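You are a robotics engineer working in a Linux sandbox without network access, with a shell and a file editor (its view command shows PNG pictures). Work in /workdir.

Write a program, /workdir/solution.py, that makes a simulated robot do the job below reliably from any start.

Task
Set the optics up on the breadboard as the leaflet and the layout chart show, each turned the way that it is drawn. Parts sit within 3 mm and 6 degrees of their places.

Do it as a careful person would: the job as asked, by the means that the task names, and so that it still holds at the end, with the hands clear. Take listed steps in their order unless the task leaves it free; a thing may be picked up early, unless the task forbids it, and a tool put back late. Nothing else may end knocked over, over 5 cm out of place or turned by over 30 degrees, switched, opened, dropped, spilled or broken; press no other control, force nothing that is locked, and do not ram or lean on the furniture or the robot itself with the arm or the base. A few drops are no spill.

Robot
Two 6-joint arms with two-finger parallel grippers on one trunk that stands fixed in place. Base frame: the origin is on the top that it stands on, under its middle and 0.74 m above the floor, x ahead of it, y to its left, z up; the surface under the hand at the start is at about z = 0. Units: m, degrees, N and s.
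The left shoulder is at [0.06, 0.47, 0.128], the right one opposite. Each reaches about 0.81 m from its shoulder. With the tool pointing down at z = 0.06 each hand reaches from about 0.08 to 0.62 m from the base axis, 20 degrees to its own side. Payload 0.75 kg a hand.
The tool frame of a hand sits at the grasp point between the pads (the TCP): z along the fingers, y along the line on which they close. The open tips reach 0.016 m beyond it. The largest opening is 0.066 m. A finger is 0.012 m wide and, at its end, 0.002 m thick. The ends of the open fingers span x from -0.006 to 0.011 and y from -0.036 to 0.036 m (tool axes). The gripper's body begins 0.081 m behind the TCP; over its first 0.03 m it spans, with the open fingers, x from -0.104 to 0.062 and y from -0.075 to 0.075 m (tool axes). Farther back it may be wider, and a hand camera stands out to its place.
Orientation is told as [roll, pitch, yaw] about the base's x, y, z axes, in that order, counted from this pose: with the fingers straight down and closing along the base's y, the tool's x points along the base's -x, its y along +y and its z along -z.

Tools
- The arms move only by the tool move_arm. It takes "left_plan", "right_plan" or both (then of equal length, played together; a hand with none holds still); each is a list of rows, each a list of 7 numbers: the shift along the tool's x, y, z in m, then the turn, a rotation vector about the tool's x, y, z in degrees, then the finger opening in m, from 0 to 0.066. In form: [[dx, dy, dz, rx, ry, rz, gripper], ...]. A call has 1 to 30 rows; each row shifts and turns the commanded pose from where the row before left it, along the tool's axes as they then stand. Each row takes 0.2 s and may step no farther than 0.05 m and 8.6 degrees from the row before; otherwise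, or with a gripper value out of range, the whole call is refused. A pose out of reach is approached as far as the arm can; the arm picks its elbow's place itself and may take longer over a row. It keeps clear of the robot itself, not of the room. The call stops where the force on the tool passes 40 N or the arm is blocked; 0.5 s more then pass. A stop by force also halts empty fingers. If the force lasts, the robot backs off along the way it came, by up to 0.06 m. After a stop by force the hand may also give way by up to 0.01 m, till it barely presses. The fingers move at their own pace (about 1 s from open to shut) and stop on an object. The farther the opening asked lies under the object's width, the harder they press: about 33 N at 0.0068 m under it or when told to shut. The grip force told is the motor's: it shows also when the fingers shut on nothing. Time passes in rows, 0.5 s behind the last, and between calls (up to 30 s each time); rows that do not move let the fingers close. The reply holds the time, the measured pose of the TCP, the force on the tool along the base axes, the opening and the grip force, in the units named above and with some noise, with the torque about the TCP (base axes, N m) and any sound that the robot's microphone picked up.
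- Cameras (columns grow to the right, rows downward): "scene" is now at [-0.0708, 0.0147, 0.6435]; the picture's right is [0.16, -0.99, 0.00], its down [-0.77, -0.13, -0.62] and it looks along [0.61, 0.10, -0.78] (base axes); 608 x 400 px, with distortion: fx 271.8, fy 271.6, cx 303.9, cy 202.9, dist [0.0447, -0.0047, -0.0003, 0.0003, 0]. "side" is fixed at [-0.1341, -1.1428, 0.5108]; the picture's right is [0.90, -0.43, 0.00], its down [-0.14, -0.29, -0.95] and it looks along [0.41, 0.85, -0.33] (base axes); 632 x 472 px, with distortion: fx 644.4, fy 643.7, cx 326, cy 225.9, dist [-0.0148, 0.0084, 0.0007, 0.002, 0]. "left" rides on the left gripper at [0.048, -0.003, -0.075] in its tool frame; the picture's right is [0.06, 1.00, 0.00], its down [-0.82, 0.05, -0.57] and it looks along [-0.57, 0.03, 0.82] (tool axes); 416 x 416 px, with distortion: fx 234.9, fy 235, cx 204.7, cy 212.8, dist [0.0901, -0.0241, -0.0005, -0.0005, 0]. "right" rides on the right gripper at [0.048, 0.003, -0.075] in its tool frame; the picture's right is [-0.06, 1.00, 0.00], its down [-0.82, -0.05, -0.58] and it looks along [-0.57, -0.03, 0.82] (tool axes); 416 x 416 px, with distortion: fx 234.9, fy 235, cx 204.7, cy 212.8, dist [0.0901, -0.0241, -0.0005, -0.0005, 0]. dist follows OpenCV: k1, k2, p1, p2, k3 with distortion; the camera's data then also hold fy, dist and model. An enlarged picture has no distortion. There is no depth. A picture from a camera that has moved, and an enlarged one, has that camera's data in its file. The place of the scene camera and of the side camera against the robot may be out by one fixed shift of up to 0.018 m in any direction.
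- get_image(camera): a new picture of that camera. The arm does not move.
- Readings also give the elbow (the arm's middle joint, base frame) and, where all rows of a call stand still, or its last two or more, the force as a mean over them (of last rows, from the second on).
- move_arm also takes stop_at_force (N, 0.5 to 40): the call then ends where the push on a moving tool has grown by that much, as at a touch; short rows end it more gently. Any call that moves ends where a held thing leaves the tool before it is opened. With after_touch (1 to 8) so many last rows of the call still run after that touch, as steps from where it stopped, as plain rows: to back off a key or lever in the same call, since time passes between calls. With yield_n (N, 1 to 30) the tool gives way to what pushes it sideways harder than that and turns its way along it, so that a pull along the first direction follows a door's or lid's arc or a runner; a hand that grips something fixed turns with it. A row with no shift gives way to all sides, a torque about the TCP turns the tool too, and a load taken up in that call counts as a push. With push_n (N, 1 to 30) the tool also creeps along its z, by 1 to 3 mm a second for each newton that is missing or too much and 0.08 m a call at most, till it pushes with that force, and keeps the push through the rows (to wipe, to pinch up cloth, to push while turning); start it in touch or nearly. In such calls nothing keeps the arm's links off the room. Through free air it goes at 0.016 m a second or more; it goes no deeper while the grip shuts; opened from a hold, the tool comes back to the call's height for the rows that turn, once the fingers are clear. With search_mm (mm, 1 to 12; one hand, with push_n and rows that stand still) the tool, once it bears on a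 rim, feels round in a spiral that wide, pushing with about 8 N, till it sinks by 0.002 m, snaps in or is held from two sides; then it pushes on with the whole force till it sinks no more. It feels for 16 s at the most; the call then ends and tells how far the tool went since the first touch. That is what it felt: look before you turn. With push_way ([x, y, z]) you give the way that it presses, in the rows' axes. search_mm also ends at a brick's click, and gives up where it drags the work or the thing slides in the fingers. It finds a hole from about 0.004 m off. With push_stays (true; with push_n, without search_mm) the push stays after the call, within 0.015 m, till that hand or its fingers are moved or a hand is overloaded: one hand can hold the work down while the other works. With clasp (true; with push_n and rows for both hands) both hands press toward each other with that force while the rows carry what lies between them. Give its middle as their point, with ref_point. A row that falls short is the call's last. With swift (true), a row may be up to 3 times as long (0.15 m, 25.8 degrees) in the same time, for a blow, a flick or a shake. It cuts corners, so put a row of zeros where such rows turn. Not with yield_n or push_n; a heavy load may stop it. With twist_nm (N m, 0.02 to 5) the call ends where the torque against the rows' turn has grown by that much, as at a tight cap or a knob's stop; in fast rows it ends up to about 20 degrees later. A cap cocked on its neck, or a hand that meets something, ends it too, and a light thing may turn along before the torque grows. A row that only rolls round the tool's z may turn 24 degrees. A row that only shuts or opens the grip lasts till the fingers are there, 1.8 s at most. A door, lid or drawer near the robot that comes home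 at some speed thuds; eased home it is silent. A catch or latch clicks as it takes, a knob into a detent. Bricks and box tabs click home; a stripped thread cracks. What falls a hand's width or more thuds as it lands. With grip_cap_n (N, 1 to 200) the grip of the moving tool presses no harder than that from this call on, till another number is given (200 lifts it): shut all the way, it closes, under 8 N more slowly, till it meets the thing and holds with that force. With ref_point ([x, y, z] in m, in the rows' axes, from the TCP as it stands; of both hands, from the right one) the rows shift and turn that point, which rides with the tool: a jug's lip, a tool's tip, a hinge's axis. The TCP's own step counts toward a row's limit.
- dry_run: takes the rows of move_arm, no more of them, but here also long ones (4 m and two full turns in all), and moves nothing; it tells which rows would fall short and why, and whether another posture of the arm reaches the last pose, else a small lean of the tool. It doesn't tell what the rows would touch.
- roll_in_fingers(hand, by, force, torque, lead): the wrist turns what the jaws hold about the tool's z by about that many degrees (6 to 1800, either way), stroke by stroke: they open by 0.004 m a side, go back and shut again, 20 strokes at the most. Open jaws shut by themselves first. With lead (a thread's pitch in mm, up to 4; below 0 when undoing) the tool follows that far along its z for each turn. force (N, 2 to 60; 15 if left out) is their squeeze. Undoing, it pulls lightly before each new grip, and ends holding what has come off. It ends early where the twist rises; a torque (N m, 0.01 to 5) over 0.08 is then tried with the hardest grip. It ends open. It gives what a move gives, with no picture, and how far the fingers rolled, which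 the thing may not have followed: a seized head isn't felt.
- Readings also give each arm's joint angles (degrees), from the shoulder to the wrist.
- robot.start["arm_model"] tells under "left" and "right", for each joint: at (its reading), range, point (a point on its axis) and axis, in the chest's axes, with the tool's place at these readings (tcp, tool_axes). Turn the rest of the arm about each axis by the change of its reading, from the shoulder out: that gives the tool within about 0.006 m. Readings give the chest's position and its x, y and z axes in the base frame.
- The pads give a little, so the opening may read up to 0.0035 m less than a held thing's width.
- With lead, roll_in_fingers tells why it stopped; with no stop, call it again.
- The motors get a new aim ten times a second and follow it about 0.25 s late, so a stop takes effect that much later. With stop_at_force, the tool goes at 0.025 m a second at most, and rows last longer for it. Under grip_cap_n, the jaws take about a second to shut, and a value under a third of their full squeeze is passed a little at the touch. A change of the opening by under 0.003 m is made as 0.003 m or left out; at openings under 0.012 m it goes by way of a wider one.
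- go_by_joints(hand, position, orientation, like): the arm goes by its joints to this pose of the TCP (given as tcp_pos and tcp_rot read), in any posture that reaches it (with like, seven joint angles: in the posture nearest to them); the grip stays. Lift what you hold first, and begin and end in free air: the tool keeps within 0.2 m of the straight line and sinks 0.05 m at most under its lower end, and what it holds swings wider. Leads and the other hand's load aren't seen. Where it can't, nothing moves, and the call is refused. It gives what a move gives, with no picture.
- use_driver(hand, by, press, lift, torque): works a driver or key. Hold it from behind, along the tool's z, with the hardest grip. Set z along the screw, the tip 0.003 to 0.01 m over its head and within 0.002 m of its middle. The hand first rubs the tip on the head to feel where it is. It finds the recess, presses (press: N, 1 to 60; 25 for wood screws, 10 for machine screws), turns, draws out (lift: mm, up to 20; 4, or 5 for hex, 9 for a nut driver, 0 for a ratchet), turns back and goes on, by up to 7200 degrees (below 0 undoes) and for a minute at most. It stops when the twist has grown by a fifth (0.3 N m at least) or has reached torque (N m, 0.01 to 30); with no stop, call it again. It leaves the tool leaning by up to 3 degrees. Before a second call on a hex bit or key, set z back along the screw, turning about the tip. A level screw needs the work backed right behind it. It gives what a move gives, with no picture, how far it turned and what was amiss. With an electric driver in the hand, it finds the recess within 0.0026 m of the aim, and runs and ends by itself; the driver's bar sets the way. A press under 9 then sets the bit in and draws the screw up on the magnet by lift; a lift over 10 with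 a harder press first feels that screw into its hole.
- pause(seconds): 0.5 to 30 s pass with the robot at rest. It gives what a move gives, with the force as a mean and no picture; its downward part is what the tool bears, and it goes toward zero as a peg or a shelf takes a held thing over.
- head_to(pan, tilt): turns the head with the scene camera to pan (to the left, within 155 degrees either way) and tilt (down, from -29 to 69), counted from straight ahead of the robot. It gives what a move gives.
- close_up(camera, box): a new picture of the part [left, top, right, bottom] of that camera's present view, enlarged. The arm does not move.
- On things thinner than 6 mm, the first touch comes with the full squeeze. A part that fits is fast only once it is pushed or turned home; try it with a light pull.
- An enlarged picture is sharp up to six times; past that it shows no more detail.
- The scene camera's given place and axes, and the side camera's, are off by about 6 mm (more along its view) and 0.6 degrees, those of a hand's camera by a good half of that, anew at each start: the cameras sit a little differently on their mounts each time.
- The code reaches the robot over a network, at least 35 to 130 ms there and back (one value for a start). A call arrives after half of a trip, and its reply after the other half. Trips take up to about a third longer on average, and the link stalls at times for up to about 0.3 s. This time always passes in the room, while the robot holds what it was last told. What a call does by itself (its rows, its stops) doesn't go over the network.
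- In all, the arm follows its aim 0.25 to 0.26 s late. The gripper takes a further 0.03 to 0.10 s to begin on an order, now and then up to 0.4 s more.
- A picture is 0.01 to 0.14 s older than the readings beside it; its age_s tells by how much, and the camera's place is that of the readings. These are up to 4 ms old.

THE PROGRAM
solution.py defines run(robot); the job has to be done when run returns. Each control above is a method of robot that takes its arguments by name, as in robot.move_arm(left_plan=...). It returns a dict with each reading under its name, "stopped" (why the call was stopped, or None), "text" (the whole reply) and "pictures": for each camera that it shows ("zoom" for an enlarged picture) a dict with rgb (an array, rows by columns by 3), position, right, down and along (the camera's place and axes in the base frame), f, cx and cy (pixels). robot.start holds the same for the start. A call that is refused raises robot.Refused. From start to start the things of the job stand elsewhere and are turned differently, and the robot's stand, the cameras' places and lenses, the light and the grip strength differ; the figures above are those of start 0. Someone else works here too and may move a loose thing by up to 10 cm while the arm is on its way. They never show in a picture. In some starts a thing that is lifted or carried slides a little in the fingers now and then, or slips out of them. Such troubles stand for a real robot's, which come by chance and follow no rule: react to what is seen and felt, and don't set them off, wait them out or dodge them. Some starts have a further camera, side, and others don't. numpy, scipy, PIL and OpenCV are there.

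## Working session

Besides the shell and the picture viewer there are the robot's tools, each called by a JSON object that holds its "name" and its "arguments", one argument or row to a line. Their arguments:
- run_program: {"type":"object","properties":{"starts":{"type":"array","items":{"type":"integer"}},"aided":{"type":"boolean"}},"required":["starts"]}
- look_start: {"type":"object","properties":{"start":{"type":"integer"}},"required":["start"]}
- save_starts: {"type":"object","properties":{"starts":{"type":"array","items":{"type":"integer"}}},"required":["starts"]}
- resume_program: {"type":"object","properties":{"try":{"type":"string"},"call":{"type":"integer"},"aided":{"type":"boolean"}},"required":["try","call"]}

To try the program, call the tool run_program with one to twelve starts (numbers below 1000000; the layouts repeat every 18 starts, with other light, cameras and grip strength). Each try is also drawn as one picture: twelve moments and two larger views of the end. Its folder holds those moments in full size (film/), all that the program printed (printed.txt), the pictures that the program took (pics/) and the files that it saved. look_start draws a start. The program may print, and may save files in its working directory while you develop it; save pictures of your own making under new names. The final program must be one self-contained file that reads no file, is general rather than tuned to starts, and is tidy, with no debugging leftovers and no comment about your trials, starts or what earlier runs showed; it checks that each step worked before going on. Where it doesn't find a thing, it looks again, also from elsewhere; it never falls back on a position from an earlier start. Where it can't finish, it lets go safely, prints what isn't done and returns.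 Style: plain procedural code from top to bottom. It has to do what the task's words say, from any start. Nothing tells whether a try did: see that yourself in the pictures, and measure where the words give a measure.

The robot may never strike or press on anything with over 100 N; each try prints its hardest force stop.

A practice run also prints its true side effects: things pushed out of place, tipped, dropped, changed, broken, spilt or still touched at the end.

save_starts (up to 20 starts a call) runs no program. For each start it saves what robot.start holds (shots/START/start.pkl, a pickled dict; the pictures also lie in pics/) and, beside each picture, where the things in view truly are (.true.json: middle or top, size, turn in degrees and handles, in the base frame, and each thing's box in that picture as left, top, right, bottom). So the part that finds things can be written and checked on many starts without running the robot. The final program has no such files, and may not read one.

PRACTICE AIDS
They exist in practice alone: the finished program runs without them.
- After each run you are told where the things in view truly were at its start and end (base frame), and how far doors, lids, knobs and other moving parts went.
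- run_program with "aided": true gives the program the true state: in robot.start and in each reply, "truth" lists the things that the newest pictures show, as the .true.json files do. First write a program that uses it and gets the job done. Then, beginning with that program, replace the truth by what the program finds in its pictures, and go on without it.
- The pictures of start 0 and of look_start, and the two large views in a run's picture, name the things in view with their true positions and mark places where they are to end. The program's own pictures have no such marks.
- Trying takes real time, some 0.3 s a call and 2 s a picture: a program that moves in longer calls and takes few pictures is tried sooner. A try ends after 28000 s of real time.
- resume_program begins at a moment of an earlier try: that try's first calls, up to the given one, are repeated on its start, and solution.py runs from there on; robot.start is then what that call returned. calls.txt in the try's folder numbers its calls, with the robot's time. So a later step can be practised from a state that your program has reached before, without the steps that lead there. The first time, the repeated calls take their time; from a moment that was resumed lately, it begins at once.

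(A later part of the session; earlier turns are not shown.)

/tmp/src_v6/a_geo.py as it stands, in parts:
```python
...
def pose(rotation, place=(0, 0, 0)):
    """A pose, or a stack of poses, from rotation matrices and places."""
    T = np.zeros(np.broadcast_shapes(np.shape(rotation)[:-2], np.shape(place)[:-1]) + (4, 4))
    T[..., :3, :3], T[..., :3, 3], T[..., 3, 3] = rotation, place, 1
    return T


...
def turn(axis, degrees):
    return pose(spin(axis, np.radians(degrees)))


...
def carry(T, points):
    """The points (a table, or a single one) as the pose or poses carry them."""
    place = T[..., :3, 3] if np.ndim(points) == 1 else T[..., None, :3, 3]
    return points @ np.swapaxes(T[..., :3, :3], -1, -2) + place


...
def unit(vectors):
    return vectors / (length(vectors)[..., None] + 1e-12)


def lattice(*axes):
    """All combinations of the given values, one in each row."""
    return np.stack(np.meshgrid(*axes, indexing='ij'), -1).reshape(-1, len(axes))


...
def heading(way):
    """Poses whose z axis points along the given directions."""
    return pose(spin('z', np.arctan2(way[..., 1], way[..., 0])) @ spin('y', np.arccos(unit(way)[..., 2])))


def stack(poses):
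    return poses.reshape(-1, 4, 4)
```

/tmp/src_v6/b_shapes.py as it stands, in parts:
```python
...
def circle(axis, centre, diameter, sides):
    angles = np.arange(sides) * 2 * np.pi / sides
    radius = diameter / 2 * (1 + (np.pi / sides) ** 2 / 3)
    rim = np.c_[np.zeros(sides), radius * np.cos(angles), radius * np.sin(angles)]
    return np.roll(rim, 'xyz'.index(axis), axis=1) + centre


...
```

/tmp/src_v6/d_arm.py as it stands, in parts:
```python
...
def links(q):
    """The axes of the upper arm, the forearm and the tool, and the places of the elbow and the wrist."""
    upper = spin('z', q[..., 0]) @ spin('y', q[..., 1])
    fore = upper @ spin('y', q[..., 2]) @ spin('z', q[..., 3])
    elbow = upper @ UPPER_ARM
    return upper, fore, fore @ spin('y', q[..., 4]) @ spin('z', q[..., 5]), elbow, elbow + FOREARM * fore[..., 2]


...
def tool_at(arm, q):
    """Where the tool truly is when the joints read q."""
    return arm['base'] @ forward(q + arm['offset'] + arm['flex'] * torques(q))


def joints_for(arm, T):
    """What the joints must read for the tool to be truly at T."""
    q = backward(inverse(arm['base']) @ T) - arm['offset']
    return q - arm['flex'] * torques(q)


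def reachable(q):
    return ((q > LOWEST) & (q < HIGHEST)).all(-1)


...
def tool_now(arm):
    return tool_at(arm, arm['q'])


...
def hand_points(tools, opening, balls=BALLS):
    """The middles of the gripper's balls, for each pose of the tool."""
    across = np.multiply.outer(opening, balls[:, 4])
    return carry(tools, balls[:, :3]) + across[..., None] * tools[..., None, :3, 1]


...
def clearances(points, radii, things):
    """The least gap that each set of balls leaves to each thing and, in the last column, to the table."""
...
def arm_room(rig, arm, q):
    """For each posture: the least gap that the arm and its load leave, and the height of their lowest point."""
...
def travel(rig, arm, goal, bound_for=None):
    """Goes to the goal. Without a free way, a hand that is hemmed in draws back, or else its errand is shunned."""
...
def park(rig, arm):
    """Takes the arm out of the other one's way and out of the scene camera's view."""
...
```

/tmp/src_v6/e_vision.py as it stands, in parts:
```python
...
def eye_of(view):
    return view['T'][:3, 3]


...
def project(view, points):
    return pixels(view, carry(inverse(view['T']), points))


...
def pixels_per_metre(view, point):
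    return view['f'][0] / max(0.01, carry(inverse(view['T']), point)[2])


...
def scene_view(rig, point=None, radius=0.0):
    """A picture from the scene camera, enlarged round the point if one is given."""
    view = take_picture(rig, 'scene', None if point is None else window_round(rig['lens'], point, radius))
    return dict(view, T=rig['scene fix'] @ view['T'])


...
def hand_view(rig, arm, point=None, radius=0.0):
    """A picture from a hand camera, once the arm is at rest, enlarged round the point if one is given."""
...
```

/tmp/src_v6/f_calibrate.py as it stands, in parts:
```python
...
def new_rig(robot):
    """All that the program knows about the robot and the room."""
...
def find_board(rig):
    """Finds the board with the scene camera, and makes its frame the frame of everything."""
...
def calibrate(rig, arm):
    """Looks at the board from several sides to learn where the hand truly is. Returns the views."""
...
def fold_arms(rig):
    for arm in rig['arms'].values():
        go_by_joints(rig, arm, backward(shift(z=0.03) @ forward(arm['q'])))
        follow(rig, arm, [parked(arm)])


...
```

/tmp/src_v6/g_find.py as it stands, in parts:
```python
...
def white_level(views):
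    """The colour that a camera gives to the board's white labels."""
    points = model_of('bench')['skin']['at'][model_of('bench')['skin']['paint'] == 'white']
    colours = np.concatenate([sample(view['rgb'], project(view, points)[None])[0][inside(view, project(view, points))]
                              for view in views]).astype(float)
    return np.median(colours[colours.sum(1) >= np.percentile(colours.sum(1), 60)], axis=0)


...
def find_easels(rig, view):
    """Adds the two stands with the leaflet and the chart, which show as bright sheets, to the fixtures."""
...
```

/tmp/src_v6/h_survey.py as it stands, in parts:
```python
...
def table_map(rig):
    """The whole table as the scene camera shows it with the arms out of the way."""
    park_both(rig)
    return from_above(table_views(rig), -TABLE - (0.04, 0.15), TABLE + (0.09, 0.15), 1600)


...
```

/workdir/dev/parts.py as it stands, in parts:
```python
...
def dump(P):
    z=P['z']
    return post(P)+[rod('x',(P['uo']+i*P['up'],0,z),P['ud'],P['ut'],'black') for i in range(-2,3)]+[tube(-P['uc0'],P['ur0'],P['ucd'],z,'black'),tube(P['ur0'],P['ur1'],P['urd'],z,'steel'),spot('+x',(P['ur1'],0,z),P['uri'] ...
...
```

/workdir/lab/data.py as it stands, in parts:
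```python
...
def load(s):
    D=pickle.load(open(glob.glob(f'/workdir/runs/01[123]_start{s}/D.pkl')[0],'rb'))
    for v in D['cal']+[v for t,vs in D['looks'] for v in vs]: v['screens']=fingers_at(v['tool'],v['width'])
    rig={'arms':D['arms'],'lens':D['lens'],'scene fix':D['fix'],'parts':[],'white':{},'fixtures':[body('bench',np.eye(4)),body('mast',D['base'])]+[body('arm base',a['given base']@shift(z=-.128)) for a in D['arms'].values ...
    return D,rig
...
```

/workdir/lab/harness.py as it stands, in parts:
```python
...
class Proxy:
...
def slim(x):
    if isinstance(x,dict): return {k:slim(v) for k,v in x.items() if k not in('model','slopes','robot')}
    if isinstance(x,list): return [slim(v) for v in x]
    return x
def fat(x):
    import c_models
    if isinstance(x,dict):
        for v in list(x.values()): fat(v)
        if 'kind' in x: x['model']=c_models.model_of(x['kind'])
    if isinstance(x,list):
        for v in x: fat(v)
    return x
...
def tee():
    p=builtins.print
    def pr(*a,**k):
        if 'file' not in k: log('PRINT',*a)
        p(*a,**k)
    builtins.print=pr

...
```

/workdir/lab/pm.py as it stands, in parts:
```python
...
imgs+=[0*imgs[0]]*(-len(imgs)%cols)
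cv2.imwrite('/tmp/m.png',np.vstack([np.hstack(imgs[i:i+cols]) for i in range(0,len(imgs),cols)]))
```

```bash
cd /workdir; export OMP_NUM_THREADS=1 OPENBLAS_NUM_THREADS=1; cat > /tmp/h.py <<'E'
import glob,re,os,cv2,numpy as np,sys
d=sys.argv[1]
calls=[l.split() for l in open(d+'/calls.txt')]
pc=[int(c[0]) for c in calls if c[3] in('close_up','get_image')]
pics=sorted({int(os.path.basename(f).split('_')[0]) for f in glob.glob(d+'/pics/*.png')}-{0})
m=dict(zip(pc,pics))
import json
ref=None
for c in pc:
    f=glob.glob(f'{d}/pics/{m[c]:03d}_*.png')[0];j=json.load(open(f[:-3]+'json'))
    im=cv2.imread(f,0)
    if im.shape[1]!=608 or not 300<j['f']<1000: continue
    key=(round(j['f']),round(j['cx']),round(j['cy']))
    if key[1]<600: continue
    if ref is None: ref=(key,im);p=cv2.goodFeaturesToTrack(im,200,.02,4,mask=np.pad(np.ones((90,300),np.uint8),((0,310),(308,0))))
    if key!=ref[0]: continue
    q,st,err=cv2.calcOpticalFlowPyrLK(ref[1],im,p,None,winSize=(21,21),maxLevel=3);print(c,np.median((q-p)[:,0],0).round(1),end='; ')
E
python /tmp/h.py runs/040_start312; echo;python /tmp/h.py runs/039_start402; cat > /tmp/i.py <<'E'
import sys,glob,pickle
sys.path.insert(0,'/workdir/lab')
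from harness import *
from j_act import *
d='/workdir/runs/040_start312';raws=[]
with open(d+'/raw.pkl','rb') as f:
    while True:
        try: raws.append(pickle.load(f))
        except EOFError: break
print(sorted(int(s.split('snap')[-1][:-4]) for s in glob.glob(d+'/snap*'))[:12])
rig=fat(pickle.load(open(d+'/snap338.pkl','rb')));ea=[f for f in rig['fixtures'] if f['kind']=='easel'][:1]
for r in raws:
    if 320<r[0]<340:
        arm=rig['arms'][r[1]];q=r[4][None];T=tool_at(arm,q)
        _,_,_,el,wr=links(q+arm['offset']);fo=carry(arm['base'],np.stack([wr+s*(el-wr) for s in(0,.2,.4,.6)],1))
        print(r[0],r[1],[round(clearances(hand_points(T,w)[:,k],BALLS[k,3],ea)[0,0]*1e3,1) for w,k in((.04,BALLS[:,4]!=0),(.066,BALLS[:,4]!=0),(.05,BALLS[:,4]==0))],round(clearances(fo,.04,ea)[0,0]*1e3,1),(carry(T[0],FINGERTIP)*1e3).round(),np.degrees(r[4]).round())
E
python /tmp/i.py
```

```text
[135, 183, 203, 270, 317, 338, 404, 448, 491, 534, 577, 623]
323 left [np.float64(50.1), np.float64(49.9), np.float64(60.0)] 60.0 [173. 116.  75.] [-25.  26.  82.  -9.  54. -42.]
326 left [np.float64(49.2), np.float64(48.8), np.float64(60.0)] 60.0 [173. 116.  72.] [-25.  27.  82. -10.  54. -41.]
327 left [np.float64(32.9), np.float64(31.7), np.float64(24.4)] 60.0 [179. 112.  48.] [-25.  31.  79. -12.  55. -40.]
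330 left [np.float64(15.0), np.float64(13.9), np.float64(11.3)] 60.0 [185. 105.  23.] [-25.  33.  81. -11.  48. -40.]
331 left [np.float64(14.6), np.float64(13.6), np.float64(10.3)] 60.0 [184. 104.  20.] [-25.  33.  81. -12.  48. -40.]
332 left [np.float64(14.9), np.float64(14.0), np.float64(10.3)] 60.0 [183. 104.  20.] [-25.  33.  81. -12.  48. -41.]
333 left [np.float64(17.0), np.float64(16.7), np.float64(12.8)] 60.0 [183. 105.  26.] [-25.  33.  81. -11.  50. -41.]
334 left [np.float64(42.4), np.float64(41.9), np.float64(60.0)] 60.0 [183. 104.  75.] [-25.  30.  76. -10.  57. -43.]
339 left [np.float64(60.0), np.float64(60.0), np.float64(60.0)] 60.0 [-63. 407. 285.] [ 10. -21.  98.  -1. 102.  10.]Traceback (most recent call last):
  File "/tmp/h.py", line 15, in <module>
    if ref is None: ref=(key,im);p=cv2.goodFeaturesToTrack(im,200,.02,4,mask=np.pad(np.ones((90,300),np.uint8),((0,310),(308,0))))
                                   ~~~~~~~~~~~~~~~~~~~~~~~^^^^^^^^^^^^^^^^^^^^^^^^^^^^^^^^^^^^^^^^^^^^^^^^^^^^^^^^^^^^^^^^^^^^^^^^
cv2.error: OpenCV(4.12.0) /io/opencv/modules/imgproc/src/featureselect.cpp:390: error: (-215:Assertion failed) _mask.empty() || (_mask.type() == CV_8UC1 && _mask.sameSize(_image)) in function 'goodFeaturesToTrack'

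Traceback (most recent call last):
  File "/tmp/h.py", line 15, in <module>
    if ref is None: ref=(key,im);p=cv2.goodFeaturesToTrack(im,200,.02,4,mask=np.pad(np.ones((90,300),np.uint8),((0,310),(308,0))))
                                   ~~~~~~~~~~~~~~~~~~~~~~~^^^^^^^^^^^^^^^^^^^^^^^^^^^^^^^^^^^^^^^^^^^^^^^^^^^^^^^^^^^^^^^^^^^^^^^^
cv2.error: OpenCV(4.12.0) /io/opencv/modules/imgproc/src/featureselect.cpp:390: error: (-215:Assertion failed) _mask.empty() || (_mask.type() == CV_8UC1 && _mask.sameSize(_image)) in function 'goodFeaturesToTrack'
```

```bash
cd /workdir; export OMP_NUM_THREADS=1 OPENBLAS_NUM_THREADS=1; sed -i 's/mask=np.pad(np.ones((90,300),np.uint8),((0,310),(308,0)))/mask=np.pad(np.ones((90,300),np.uint8),((0,im.shape[0]-90),(308,0)))/' /tmp/h.py; python /tmp/h.py runs/040_start312; echo;python /tmp/h.py runs/039_start402; echo; grep -n "def find_easels" -B1 -A3 src/g_find.py | head; grep -n "easel" src/c_models.py
```

```text
9 [0. 0.]; 
9 [0. 0.]; 
381-
382:def find_easels(rig, view):
383-    """Adds the two stands with the leaflet and the chart, which show as bright sheets, to the fixtures."""
384-    lens, base = rig['lens'], rig['fixtures'][1]['T']
385-    bright = cv2.GaussianBlur(np.log(lens['rgb'].min(2) + 10.0), (0, 0), 1)
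119:    if kind == 'easel':
```

```bash
cd /workdir; export OMP_NUM_THREADS=1 OPENBLAS_NUM_THREADS=1; cat > /tmp/h.py <<'E'
import glob,re,os,cv2,numpy as np,sys,json
d=sys.argv[1]
calls=[l.split() for l in open(d+'/calls.txt')]
pc=[int(c[0]) for c in calls if c[3] in('close_up','get_image')]
pics=sorted({int(os.path.basename(f).split('_')[0]) for f in glob.glob(d+'/pics/*.png')}-{0})
m=dict(zip(pc,pics));groups={}
for c in pc:
    f=glob.glob(f'{d}/pics/{m[c]:03d}_*.png')[0];j=json.load(open(f[:-3]+'json'))
    groups.setdefault((round(j['f']),round(j['cx']),round(j['cy'])),[]).append((c,f))
for key,g in groups.items():
    if len(g)<10: continue
    ref=cv2.imread(g[0][1],0);mask=np.zeros_like(ref);mask[:70]=1;p=cv2.goodFeaturesToTrack(ref,200,.02,4,mask=mask);print(key,end=' ')
    for c,f in g[:14]:
        q,st,err=cv2.calcOpticalFlowPyrLK(ref,cv2.imread(f,0),p,None,winSize=(21,21),maxLevel=3);print(c,np.median((q-p)[:,0],0).round(1),end='; ')
    print()
E
python /tmp/h.py runs/040_start312; echo;python /tmp/h.py runs/039_start402
```

```text
(235, 205, 213) 37 [0. 0.]; 40 [-209.1 -120.1]; 43 [-252.1  -60.3]; 46 [-46.5 -34.9]; 49 [20.  34.3]; 52 [97.4 75.5]; 55 [ -90.9 -104.5]; 58 [125.   57.3]; 63 [111.8  87.2]; 66 [-146.9 -139.1]; 69 [-137.7  -46. ]; 72 [19.8 30.3]; 
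(492, 122, 251) 138 [0. 0.]; 184 [ 0. -0.]; 240 [-0. -0.]; 273 [-0. -0.]; 318 [-0. -0.]; 375 [ 0.1 -0.2]; 407 [ 0.  -0.2]; 449 [ 0.  -0.2]; 492 [ 0.  -0.2]; 535 [ 0.1 -0.2]; 578 [ 0.1 -0.2]; 624 [ 0.1 -0.2]; 714 [ 0.1 -0.2]; 776 [ 0.1 -0.2]; 
(490, 366, 251) 139 [0. 0.]; 185 [-0. -0.]; 241 [ 0. -0.]; 274 [ 0. -0.]; 319 [ 0. -0.]; 376 [ 0.5 -1.5]; 408 [ 0.5 -1.5]; 450 [ 0.5 -1.5]; 493 [ 0.5 -1.5]; 536 [ 0.5 -1.5]; 579 [ 0.5 -1.5]; 625 [ 0.5 -1.5]; 715 [ 0.5 -1.5]; 777 [ 0.5 -1.5]; 
(490, 520, 252) 140 [0. 0.]; 186 [-0. -0.]; 242 [ 0. -0.]; 275 [ 0. -0.]; 320 [-0. -0.]; 377 [ 0.6 -2.4]; 409 [ 0.5 -2.4]; 451 [ 0.5 -2.4]; 494 [ 0.6 -2.4]; 537 [ 0.6 -2.4]; 580 [ 0.6 -2.4]; 626 [ 0.6 -2.4]; 716 [ 0.6 -2.4]; 778 [ 0.6 -2.4]; 
(1033, 313, 346) 141 [0. 0.]; 187 [-0.  0.]; 243 [-0.  0.]; 276 [-0.  0.]; 321 [-0.  0.]; 378 [-0. -0.]; 410 [ 0. -0.]; 452 [0. 0.]; 495 [1.8 3. ]; 538 [1.8 3. ]; 581 [1.8 1.9]; 627 [2.  0.5]; 717 [2.2 0.5]; 779 [4.2 4.6]; 
(1033, 576, 347) 142 [0. 0.]; 188 [ 0. -0.]; 244 [-0.  0.]; 277 [0. 0.]; 322 [-0.  0.]; 379 [ 2.7 -5.4]; 411 [ 2.7 -5.4]; 453 [ 2.7 -5.2]; 496 [ 2.7 -5.1]; 539 [ 2.7 -5.3]; 582 [ 2.7 -5.3]; 628 [ 2.7 -5.3]; 718 [ 2.7 -5.3]; 780 [ 2.7 -5.3]; 

(235, 205, 213) 36 [0. 0.]; 39 [-254.1  -46.2]; 42 [-254.2  -51. ]; 45 [-33.  -33.8]; 48 [60.6 21.8]; 51 [83.  75.8]; 54 [-92.  -56.4]; 57 [109.4  52.2]; 62 [164.9 107.1]; 65 [-174.4 -101.4]; 68 [-149.3  -39.5]; 71 [69.2 59.4]; 
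(493, 124, 253) 137 [0. 0.]; 198 [-0. -0.]; 241 [-0. -0.]; 277 [ 0. -0.]; 315 [ 0. -0.]; 357 [ 0. -0.]; 400 [-0. -0.]; 443 [ 0. -0.]; 487 [ 0. -0.]; 533 [ 0. -0.]; 580 [ 0. -0.]; 625 [ 0. -0.]; 671 [ 0. -0.]; 703 [ 0. -0.]; 
(491, 367, 253) 138 [0. 0.]; 199 [-0.  0.]; 242 [-0.  0.]; 278 [ 1.4 -1.4]; 316 [ 1.4 -1.4]; 358 [ 1.4 -1.4]; 401 [ 1.4 -1.4]; 444 [ 1.4 -1.4]; 488 [ 1.4 -1.4]; 534 [ 1.4 -1.4]; 581 [ 1.4 -1.4]; 626 [ 1.4 -1.4]; 672 [ 1.4 -1.4]; 704 [ 1.4 -1.4]; 
(491, 536, 254) 139 [0. 0.]; 200 [-0.  0.]; 243 [-0.  0.]; 279 [ 1.5 -1.6]; 317 [ 1.5 -1.6]; 359 [ 1.5 -1.6]; 402 [ 1.5 -1.6]; 445 [ 1.5 -1.6]; 489 [ 1.5 -1.6]; 535 [ 1.5 -1.6]; 582 [ 1.5 -1.6]; 627 [ 1.5 -1.6]; 673 [ 1.5 -1.6]; 705 [ 1.5 -1.7]; 
(1035, 316, 350) 140 [0. 0.]; 201 [-0.  0.]; 244 [-0.  0.]; 280 [0. 0.]; 318 [ 0. -0.]; 360 [0. 0.]; 403 [3.4 0. ]; 446 [3.4 0. ]; 490 [3.4 0.1]; 536 [ 3.4 -0. ]; 583 [3.5 4.8]; 628 [3.5 3.2]; 674 [3.4 6.2]; 706 [3.4 6.2]; 
(1036, 580, 351) 141 [0. 0.]; 202 [-0.  0.]; 245 [-0. -0.]; 281 [ 3.9 -4.2]; 319 [ 3.9 -4.2]; 361 [ 3.9 -3.9]; 404 [ 3.9 -3.9]; 447 [ 3.9 -3.9]; 491 [ 3.9 -3.9]; 537 [ 3.9 -3.9]; 584 [ 3.9 -3.9]; 629 [ 3.9 -3.9]; 675 [ 3.9 -3.9]; 707 [ 3.9 -3.9]; 
```

```bash
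cd /workdir; cat > solution.py <<'E'
import sys; sys.path.insert(0,'/workdir/lab')
from harness import *
from j_act import *
def run(robot):
    tee();rig=new_rig(Proxy(robot));fold_arms(rig);find_board(rig)
    view=table_map(rig);rig['white']['scene']=white_level([view]);find_easels(rig,view)
    arm=rig['arms']['left'];calibrate(rig,arm);park(rig,arm);out=[]
    eye=eye_of(rig['lens']);P=np.array([-.13,.05,.27])
    w=unit(eye-P)
    for name,col,sgn in(('y+',1,1),('y-',1,-1),('x+',0,1),('x-',0,-1),('z-',2,-1)):
        best=None
        for a in range(0,360,15):
            H=heading(sgn*w[None])[0]@turn('z',a)
            R=np.roll(H[:3,:3],col+1,axis=1)
            T=pose(R,P+.08*R[:,2]);q=joints_for(arm,T)
            if reachable(q) and arm_room(rig,arm,q[None])[0][0]>.03:
                spare=np.minimum(q-LOWEST,HIGHEST-q).min()
                if best is None or spare>best[0]: best=(spare,q)
        if best is None: print('no',name);continue
        try: travel(rig,arm,best[1])
        except Mishap as e: print(e);continue
        hand_view(rig,arm);T=tool_now(arm)
        v=scene_view(rig,carry(T,np.array([-.02,0,-.1])),.15);out.append((name,v,T,arm['q'].copy(),arm['width']))
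    pickle.dump((out,slim(arm)),open('/tmp/grip.pkl','wb'));park(rig,arm)
E
```

```text
(no output)
```

{"name": "run_program", "arguments": {
  "starts": [0]
}}

```text
start 0: the program ran to its end; ended at 87 s after 82 calls; force stops 0; side effects: none; picture: runs/044_start0/film.png
truly, at the start (base frame, m): fibre collimator middle [0.379, -0.032, 0.052], turned -23.0 degrees; half-wave plate middle [0.205, 0.525, 0.041], turned -62.0 degrees; brass iris middle [0.353, 0.075, 0.057], turned -178.0 degrees; silver mirror middle [0.426, 0.281, 0.017], turned -103.0 degrees; silver mirror middle [0.285, -0.158, 0.026], turned 1.0 degrees; silver mirror middle [0.269, 0.277, 0.017], turned -85.0 degrees; quarter-wave plate middle [0.329, -0.303, 0.049], turned 116.0 degrees; focusing lens middle [0.486, 0.1, 0.053], turned 65.0 degrees; red photodiode middle [0.176, 0.095, 0.047], turned 114.0 degrees; beam dump middle [0.495, -0.196, 0.039], turned 98.0 degrees; optical isolator middle [0.262, -0.36, 0.013], turned 167.0 degrees; splitter cube middle [0.279, 0.492, 0.015], turned 65.0 degrees; vapour cell middle [0.485, -0.389, 0.014], turned 71.0 degrees; magnetic shield middle [0.409, 0.504, 0.017], turned -114.0 degrees; filter block middle [0.531, -0.268, 0.018], turned 66.0 degrees; layout chart middle [0.669, -0.175, 0.133], turned -90.0 degrees
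truly, at the end (base frame, m): fibre collimator middle [0.379, -0.032, 0.052], turned -23.0 degrees; half-wave plate middle [0.205, 0.525, 0.041], turned -62.0 degrees; brass iris middle [0.353, 0.075, 0.057], turned -178.0 degrees; silver mirror middle [0.426, 0.281, 0.017], turned -103.0 degrees; silver mirror middle [0.285, -0.158, 0.026], turned 1.0 degrees; silver mirror middle [0.269, 0.277, 0.017], turned -85.0 degrees; quarter-wave plate middle [0.329, -0.303, 0.049], turned 116.0 degrees; focusing lens middle [0.486, 0.1, 0.053], turned 65.0 degrees; red photodiode middle [0.176, 0.095, 0.047], turned 114.0 degrees; beam dump middle [0.495, -0.196, 0.039], turned 98.0 degrees; optical isolator middle [0.262, -0.36, 0.013], turned 167.0 degrees; splitter cube middle [0.279, 0.492, 0.015], turned 65.0 degrees; vapour cell middle [0.485, -0.389, 0.014], turned 71.0 degrees; magnetic shield middle [0.409, 0.504, 0.017], turned -114.0 degrees; filter block middle [0.531, -0.268, 0.018], turned 66.0 degrees
```

```bash
cd /workdir; export OMP_NUM_THREADS=1 OPENBLAS_NUM_THREADS=1; cat > lab/ov.py <<'E'
import sys; sys.path.insert(0,'/workdir/lab')
from harness import *
from j_act import *
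out,arm=pickle.load(open('/tmp/grip.pkl','rb'));ims=[]
for name,v,T,q,w in out:
    if len(sys.argv)>1 and name not in sys.argv[1:]: continue
    s=2;im=cv2.resize(np.clip((v['rgb']/255.)**.5*300,0,255).astype('u1'),None,fx=s,fy=s,interpolation=cv2.INTER_CUBIC)[...,::-1].copy()
    P=hand_points(T[None],w)[0];mask=np.zeros(im.shape[:2],'u1')
    _,_,_,el,wr=links(q+arm['offset']);fo=carry(arm['base'],np.stack([wr+k*(el-wr) for k in(.2,.4,.6)]))
    for p,r in zip(np.r_[P,fo],np.r_[BALLS[:,3],[.04]*3]):
        u=(project(v,p)+.5)*s-.5;cv2.circle(mask,tuple(u.round().astype(int).tolist()),int(round(r*pixels_per_metre(v,p)*s)),1,-1)
    cv2.drawContours(im,cv2.findContours(mask,cv2.RETR_LIST,cv2.CHAIN_APPROX_NONE)[0],-1,(0,255,0),1)
    if name[0]=='y':
        for x,z in lattice(range(-140,81,20),range(-240,21,20)):
            u=(project(v,carry(T,np.array([x,0,z])*MM))+.5)*s-.5;cv2.circle(im,tuple(u.round().astype(int).tolist()),3 if x%100==0 and z%100==0 else 1,(0,0,255),-1)
    cv2.putText(im,name,(5,20),0,.7,(0,255,255),2);ims.append(im[:,150:-150])
print([o[0] for o in out])
ims+=[0*ims[0]]*(len(ims)%2)
cv2.imwrite('/tmp/m.png',np.vstack([np.hstack(ims[i:i+2]) for i in range(0,len(ims),2)]))
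E
python lab/ov.py
```

```text
['y+', 'y-', 'x+', 'x-', 'z-']
```

View /tmp/m.png

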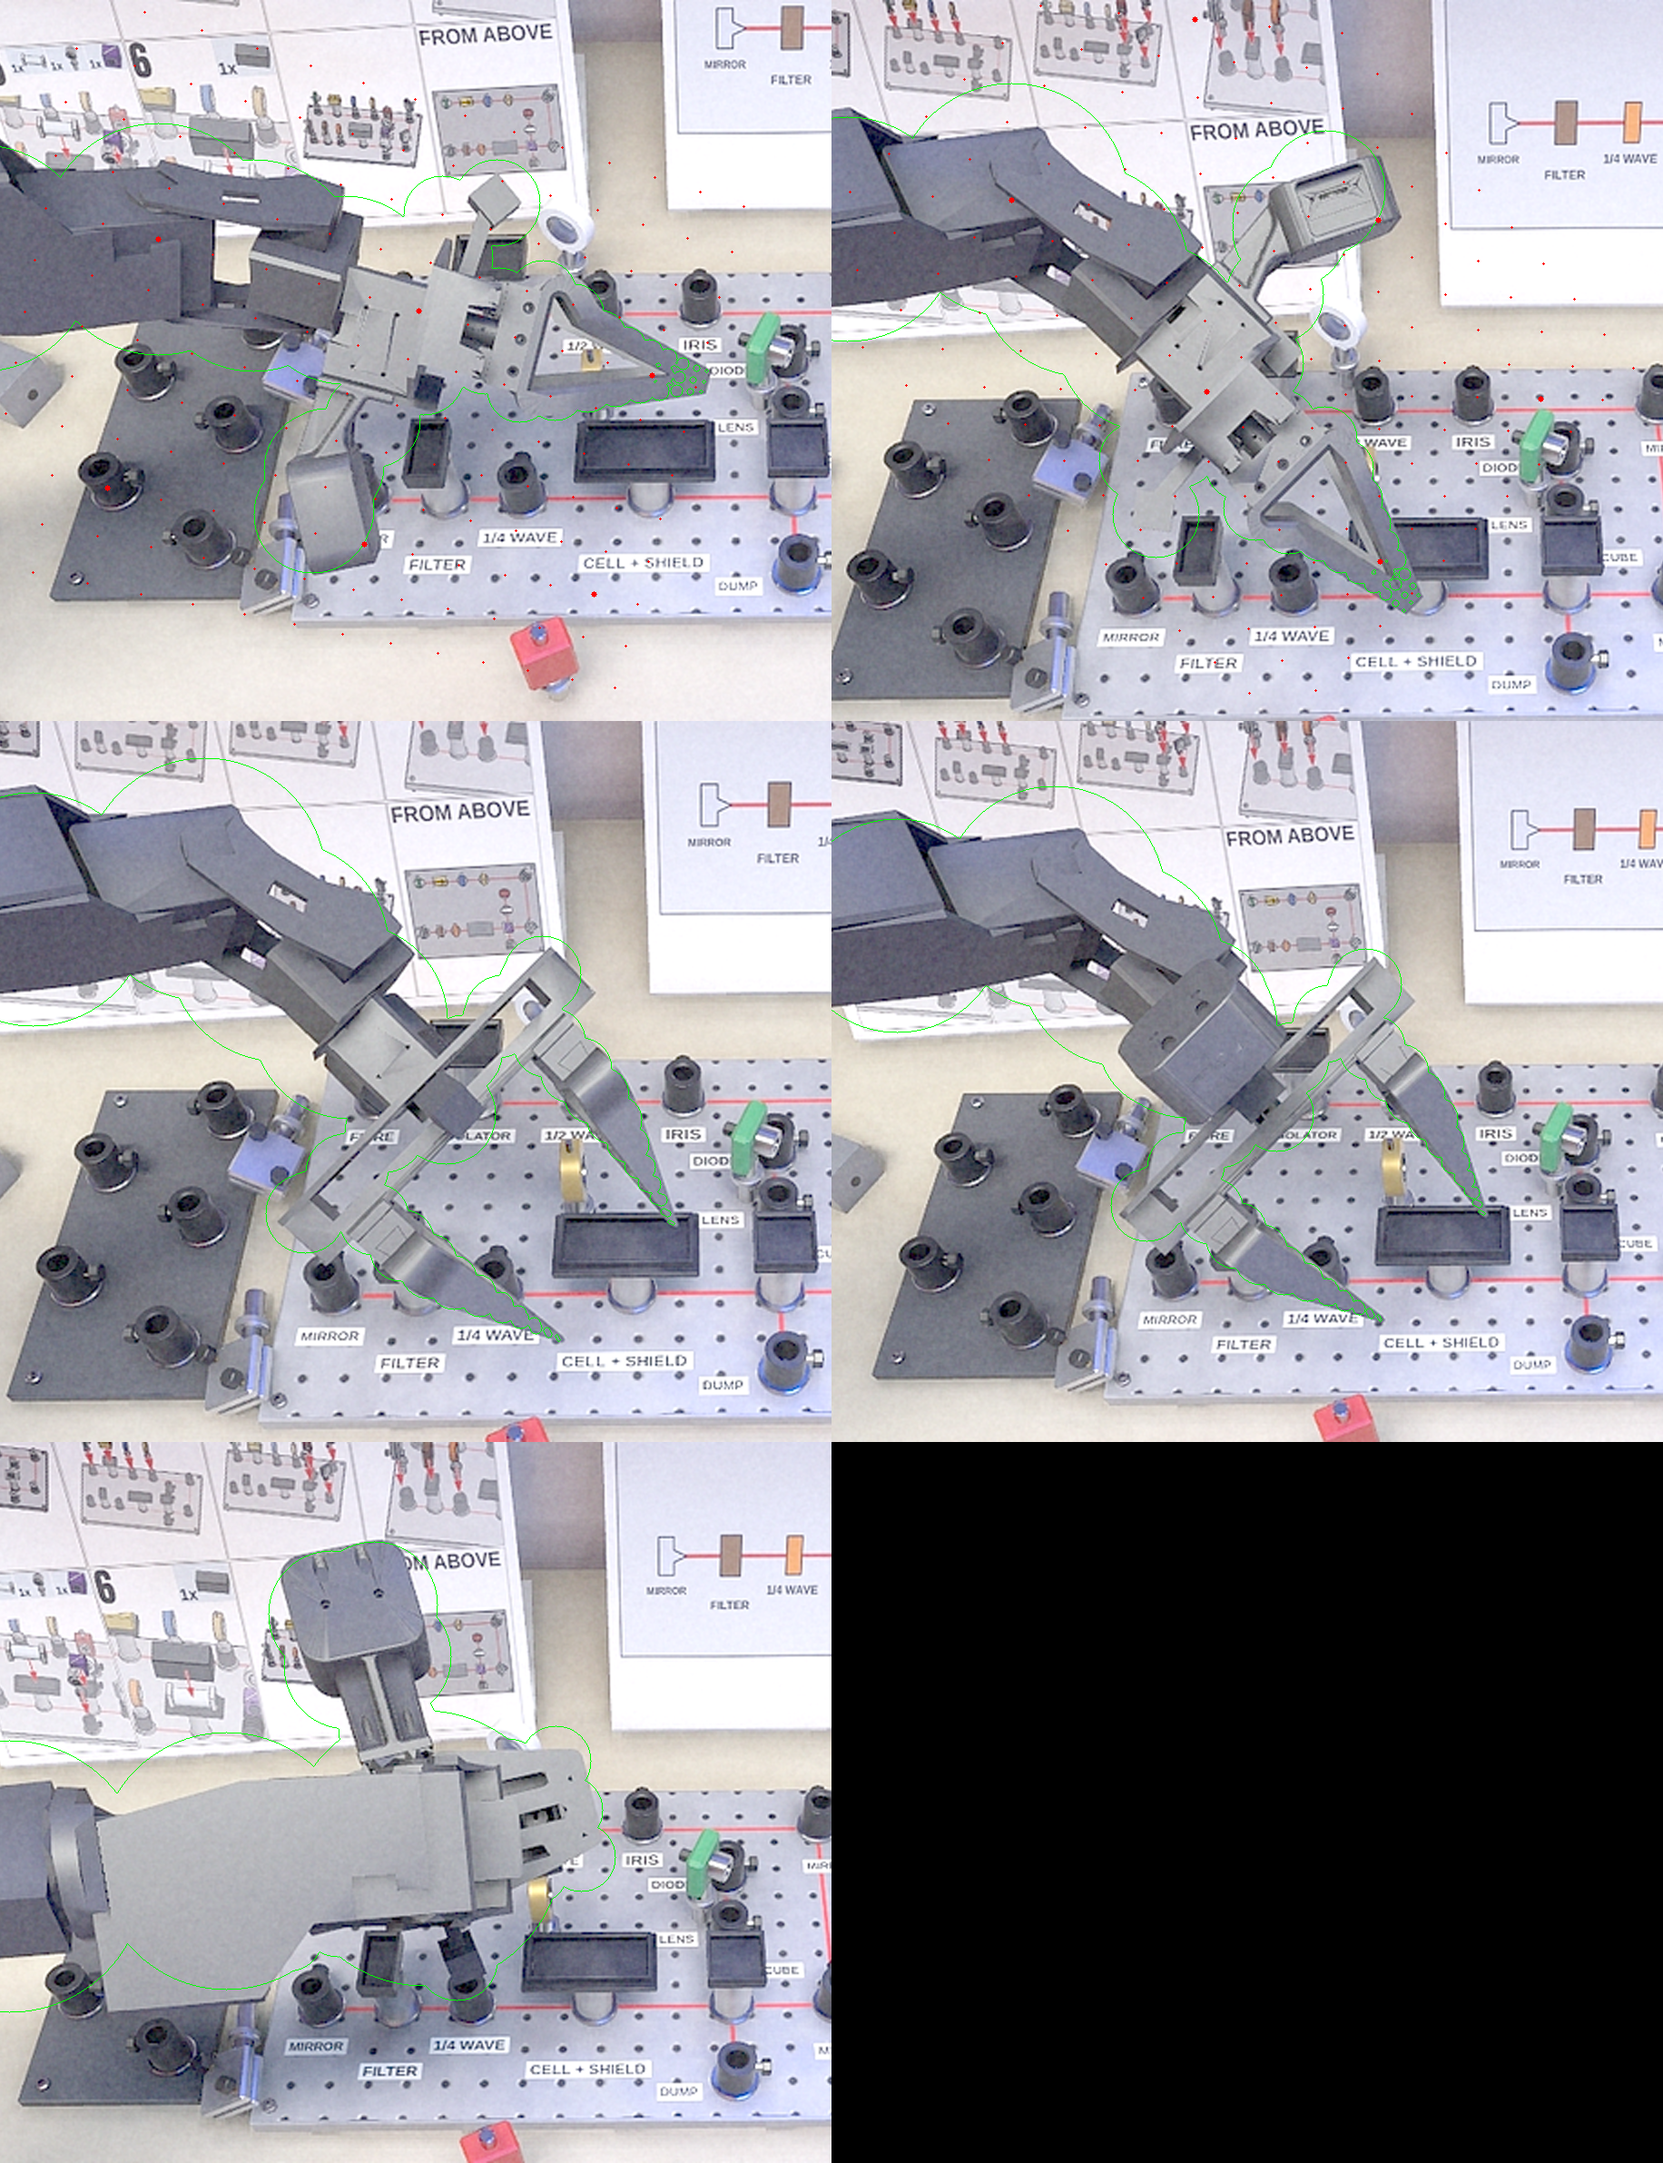

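```bash
cd /workdir; export OMP_NUM_THREADS=1 OPENBLAS_NUM_THREADS=1; python - <<'E'
import json,glob
for f in sorted(glob.glob('/workdir/shots/[6-9]/pics/000_*.true.json')):
  d=json.load(open(f));d=d if isinstance(d,list) else d['things']
  for t in d:
    if 'lea' in t['name'] or 'chart' in t['name']: print(f[-28:],t)
E
cat > /tmp/j.py <<'E'
import sys,glob,pickle
sys.path.insert(0,'/workdir/lab')
from harness import *
from j_act import *
rig=fat(pickle.load(open('/workdir/runs/040_start312/snap317.pkl','rb')));ea=[f for f in rig['fixtures'] if f['kind']=='easel'][0];arm=rig['arms']['left']
ims=[]
for n in('0325_look','0329_look','0336_grip'):
    d=pickle.load(open(f'/workdir/runs/040_start312/dbg/{n}.pkl','rb'));v=d['views'][0];v['rgb']=cv2.imdecode(v['png'],1);im=cv2.resize(v['rgb'][...,::-1],None,fx=1.3,fy=1.3)
    for u in project(v,carry(ea['T'],ea['model']['edges']['at']))*1.3: cv2.circle(im,tuple(u.clip(-9999,9999).astype(int).tolist()),2,(0,255,0),-1)
    ims.append(im);T=v['tool'];print(n,'easel normal in tool',(T[:3,:3].T@ea['T'][:3,:3]@unit(np.array([-265,0,160.]))).round(2).tolist())
cv2.imwrite('/tmp/m.png',np.hstack(ims))
E
python /tmp/j.py
```

```text
ts/6/pics/000_left.true.json {'name': 'layout chart', 'centre': [0.669, -0.125, 0.133], 'size': [0.42, 0.193, 0.265], 'yaw': -90.0, 'tilt': 0, 'foot_top_z': [0.0, 0.265], 'box': [-14, 250, 196, 431]}
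s/6/pics/000_right.true.json {'name': 'layout chart', 'centre': [0.669, -0.125, 0.133], 'size': [0.42, 0.193, 0.265], 'yaw': -90.0, 'tilt': 0, 'foot_top_z': [0.0, 0.265], 'box': [131, 250, 421, 431]}
s/6/pics/000_scene.true.json {'name': 'layout chart', 'centre': [0.669, -0.125, 0.133], 'size': [0.42, 0.193, 0.265], 'yaw': -90.0, 'tilt': 0, 'foot_top_z': [0.0, 0.265], 'box': [285, 76, 404, 170]}
ts/6/pics/000_side.true.json {'name': 'layout chart', 'centre': [0.669, -0.125, 0.133], 'size': [0.42, 0.193, 0.265], 'yaw': -90.0, 'tilt': 0, 'foot_top_z': [0.0, 0.265], 'box': [196, 87, 330, 233]}
ts/7/pics/000_left.true.json {'name': 'leaflet', 'centre': [0.659, 0.283, 0.133], 'size': [0.42, 0.193, 0.265], 'yaw': -90.0, 'tilt': 0, 'foot_top_z': [0.0, 0.265], 'box': [-14, 212, 218, 431]}
s/7/pics/000_right.true.json {'name': 'leaflet', 'centre': [0.659, 0.283, 0.133], 'size': [0.42, 0.193, 0.265], 'yaw': -90.0, 'tilt': 0, 'foot_top_z': [0.0, 0.265]}
s/7/pics/000_scene.true.json {'name': 'leaflet', 'centre': [0.659, 0.283, 0.133], 'size': [0.42, 0.193, 0.265], 'yaw': -90.0, 'tilt': 0, 'foot_top_z': [0.0, 0.265], 'box': [139, 33, 288, 139]}
ts/7/pics/000_side.true.json {'name': 'leaflet', 'centre': [0.659, 0.283, 0.133], 'size': [0.42, 0.193, 0.265], 'yaw': -90.0, 'tilt': 0, 'foot_top_z': [0.0, 0.265], 'box': [420, 98, 529, 234]}
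ts/8/pics/000_left.true.json {'name': 'layout chart', 'centre': [0.669, -0.225, 0.133], 'size': [0.42, 0.193, 0.265], 'yaw': -90.0, 'tilt': 0, 'foot_top_z': [0.0, 0.265]}
s/8/pics/000_right.true.json {'name': 'layout chart', 'centre': [0.669, -0.225, 0.133], 'size': [0.42, 0.193, 0.265], 'yaw': -90.0, 'tilt': 0, 'foot_top_z': [0.0, 0.265], 'box': [133, 244, 402, 430]}
s/8/pics/000_scene.true.json {'name': 'layout chart', 'centre': [0.669, -0.225, 0.133], 'size': [0.42, 0.193, 0.265], 'yaw': -90.0, 'tilt': 0, 'foot_top_z': [0.0, 0.265], 'box': [307, 27, 458, 138]}
ts/8/pics/000_side.true.json {'name': 'layout chart', 'centre': [0.669, -0.225, 0.133], 'size': [0.42, 0.193, 0.265], 'yaw': -90.0, 'tilt': 0, 'foot_top_z': [0.0, 0.265], 'box': [210, 100, 351, 224]}
ts/9/pics/000_left.true.json {'name': 'layout chart', 'centre': [0.669, -0.275, 0.133], 'size': [0.42, 0.193, 0.265], 'yaw': -90.0, 'tilt': 0, 'foot_top_z': [0.0, 0.265]}
s/9/pics/000_right.true.json {'name': 'layout chart', 'centre': [0.669, -0.275, 0.133], 'size': [0.42, 0.193, 0.265], 'yaw': -90.0, 'tilt': 0, 'foot_top_z': [0.0, 0.265], 'box': [194, 218, 423, 431]}
s/9/pics/000_scene.true.json {'name': 'layout chart', 'centre': [0.669, -0.275, 0.133], 'size': [0.42, 0.193, 0.265], 'yaw': -90.0, 'tilt': 0, 'foot_top_z': [0.0, 0.265], 'box': [286, 51, 434, 168]}
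ts/9/pics/000_side.true.json {'name': 'layout chart', 'centre': [0.669, -0.275, 0.133], 'size': [0.42, 0.193, 0.265], 'yaw': -90.0, 'tilt': 0, 'foot_top_z': [0.0, 0.265], 'box': [206, 112, 325, 234]}
0325_look easel normal in tool [0.76, 0.07, -0.65]
0329_look easel normal in tool [0.78, 0.07, -0.62]
0336_grip easel normal in tool [0.77, 0.08, -0.63]
```

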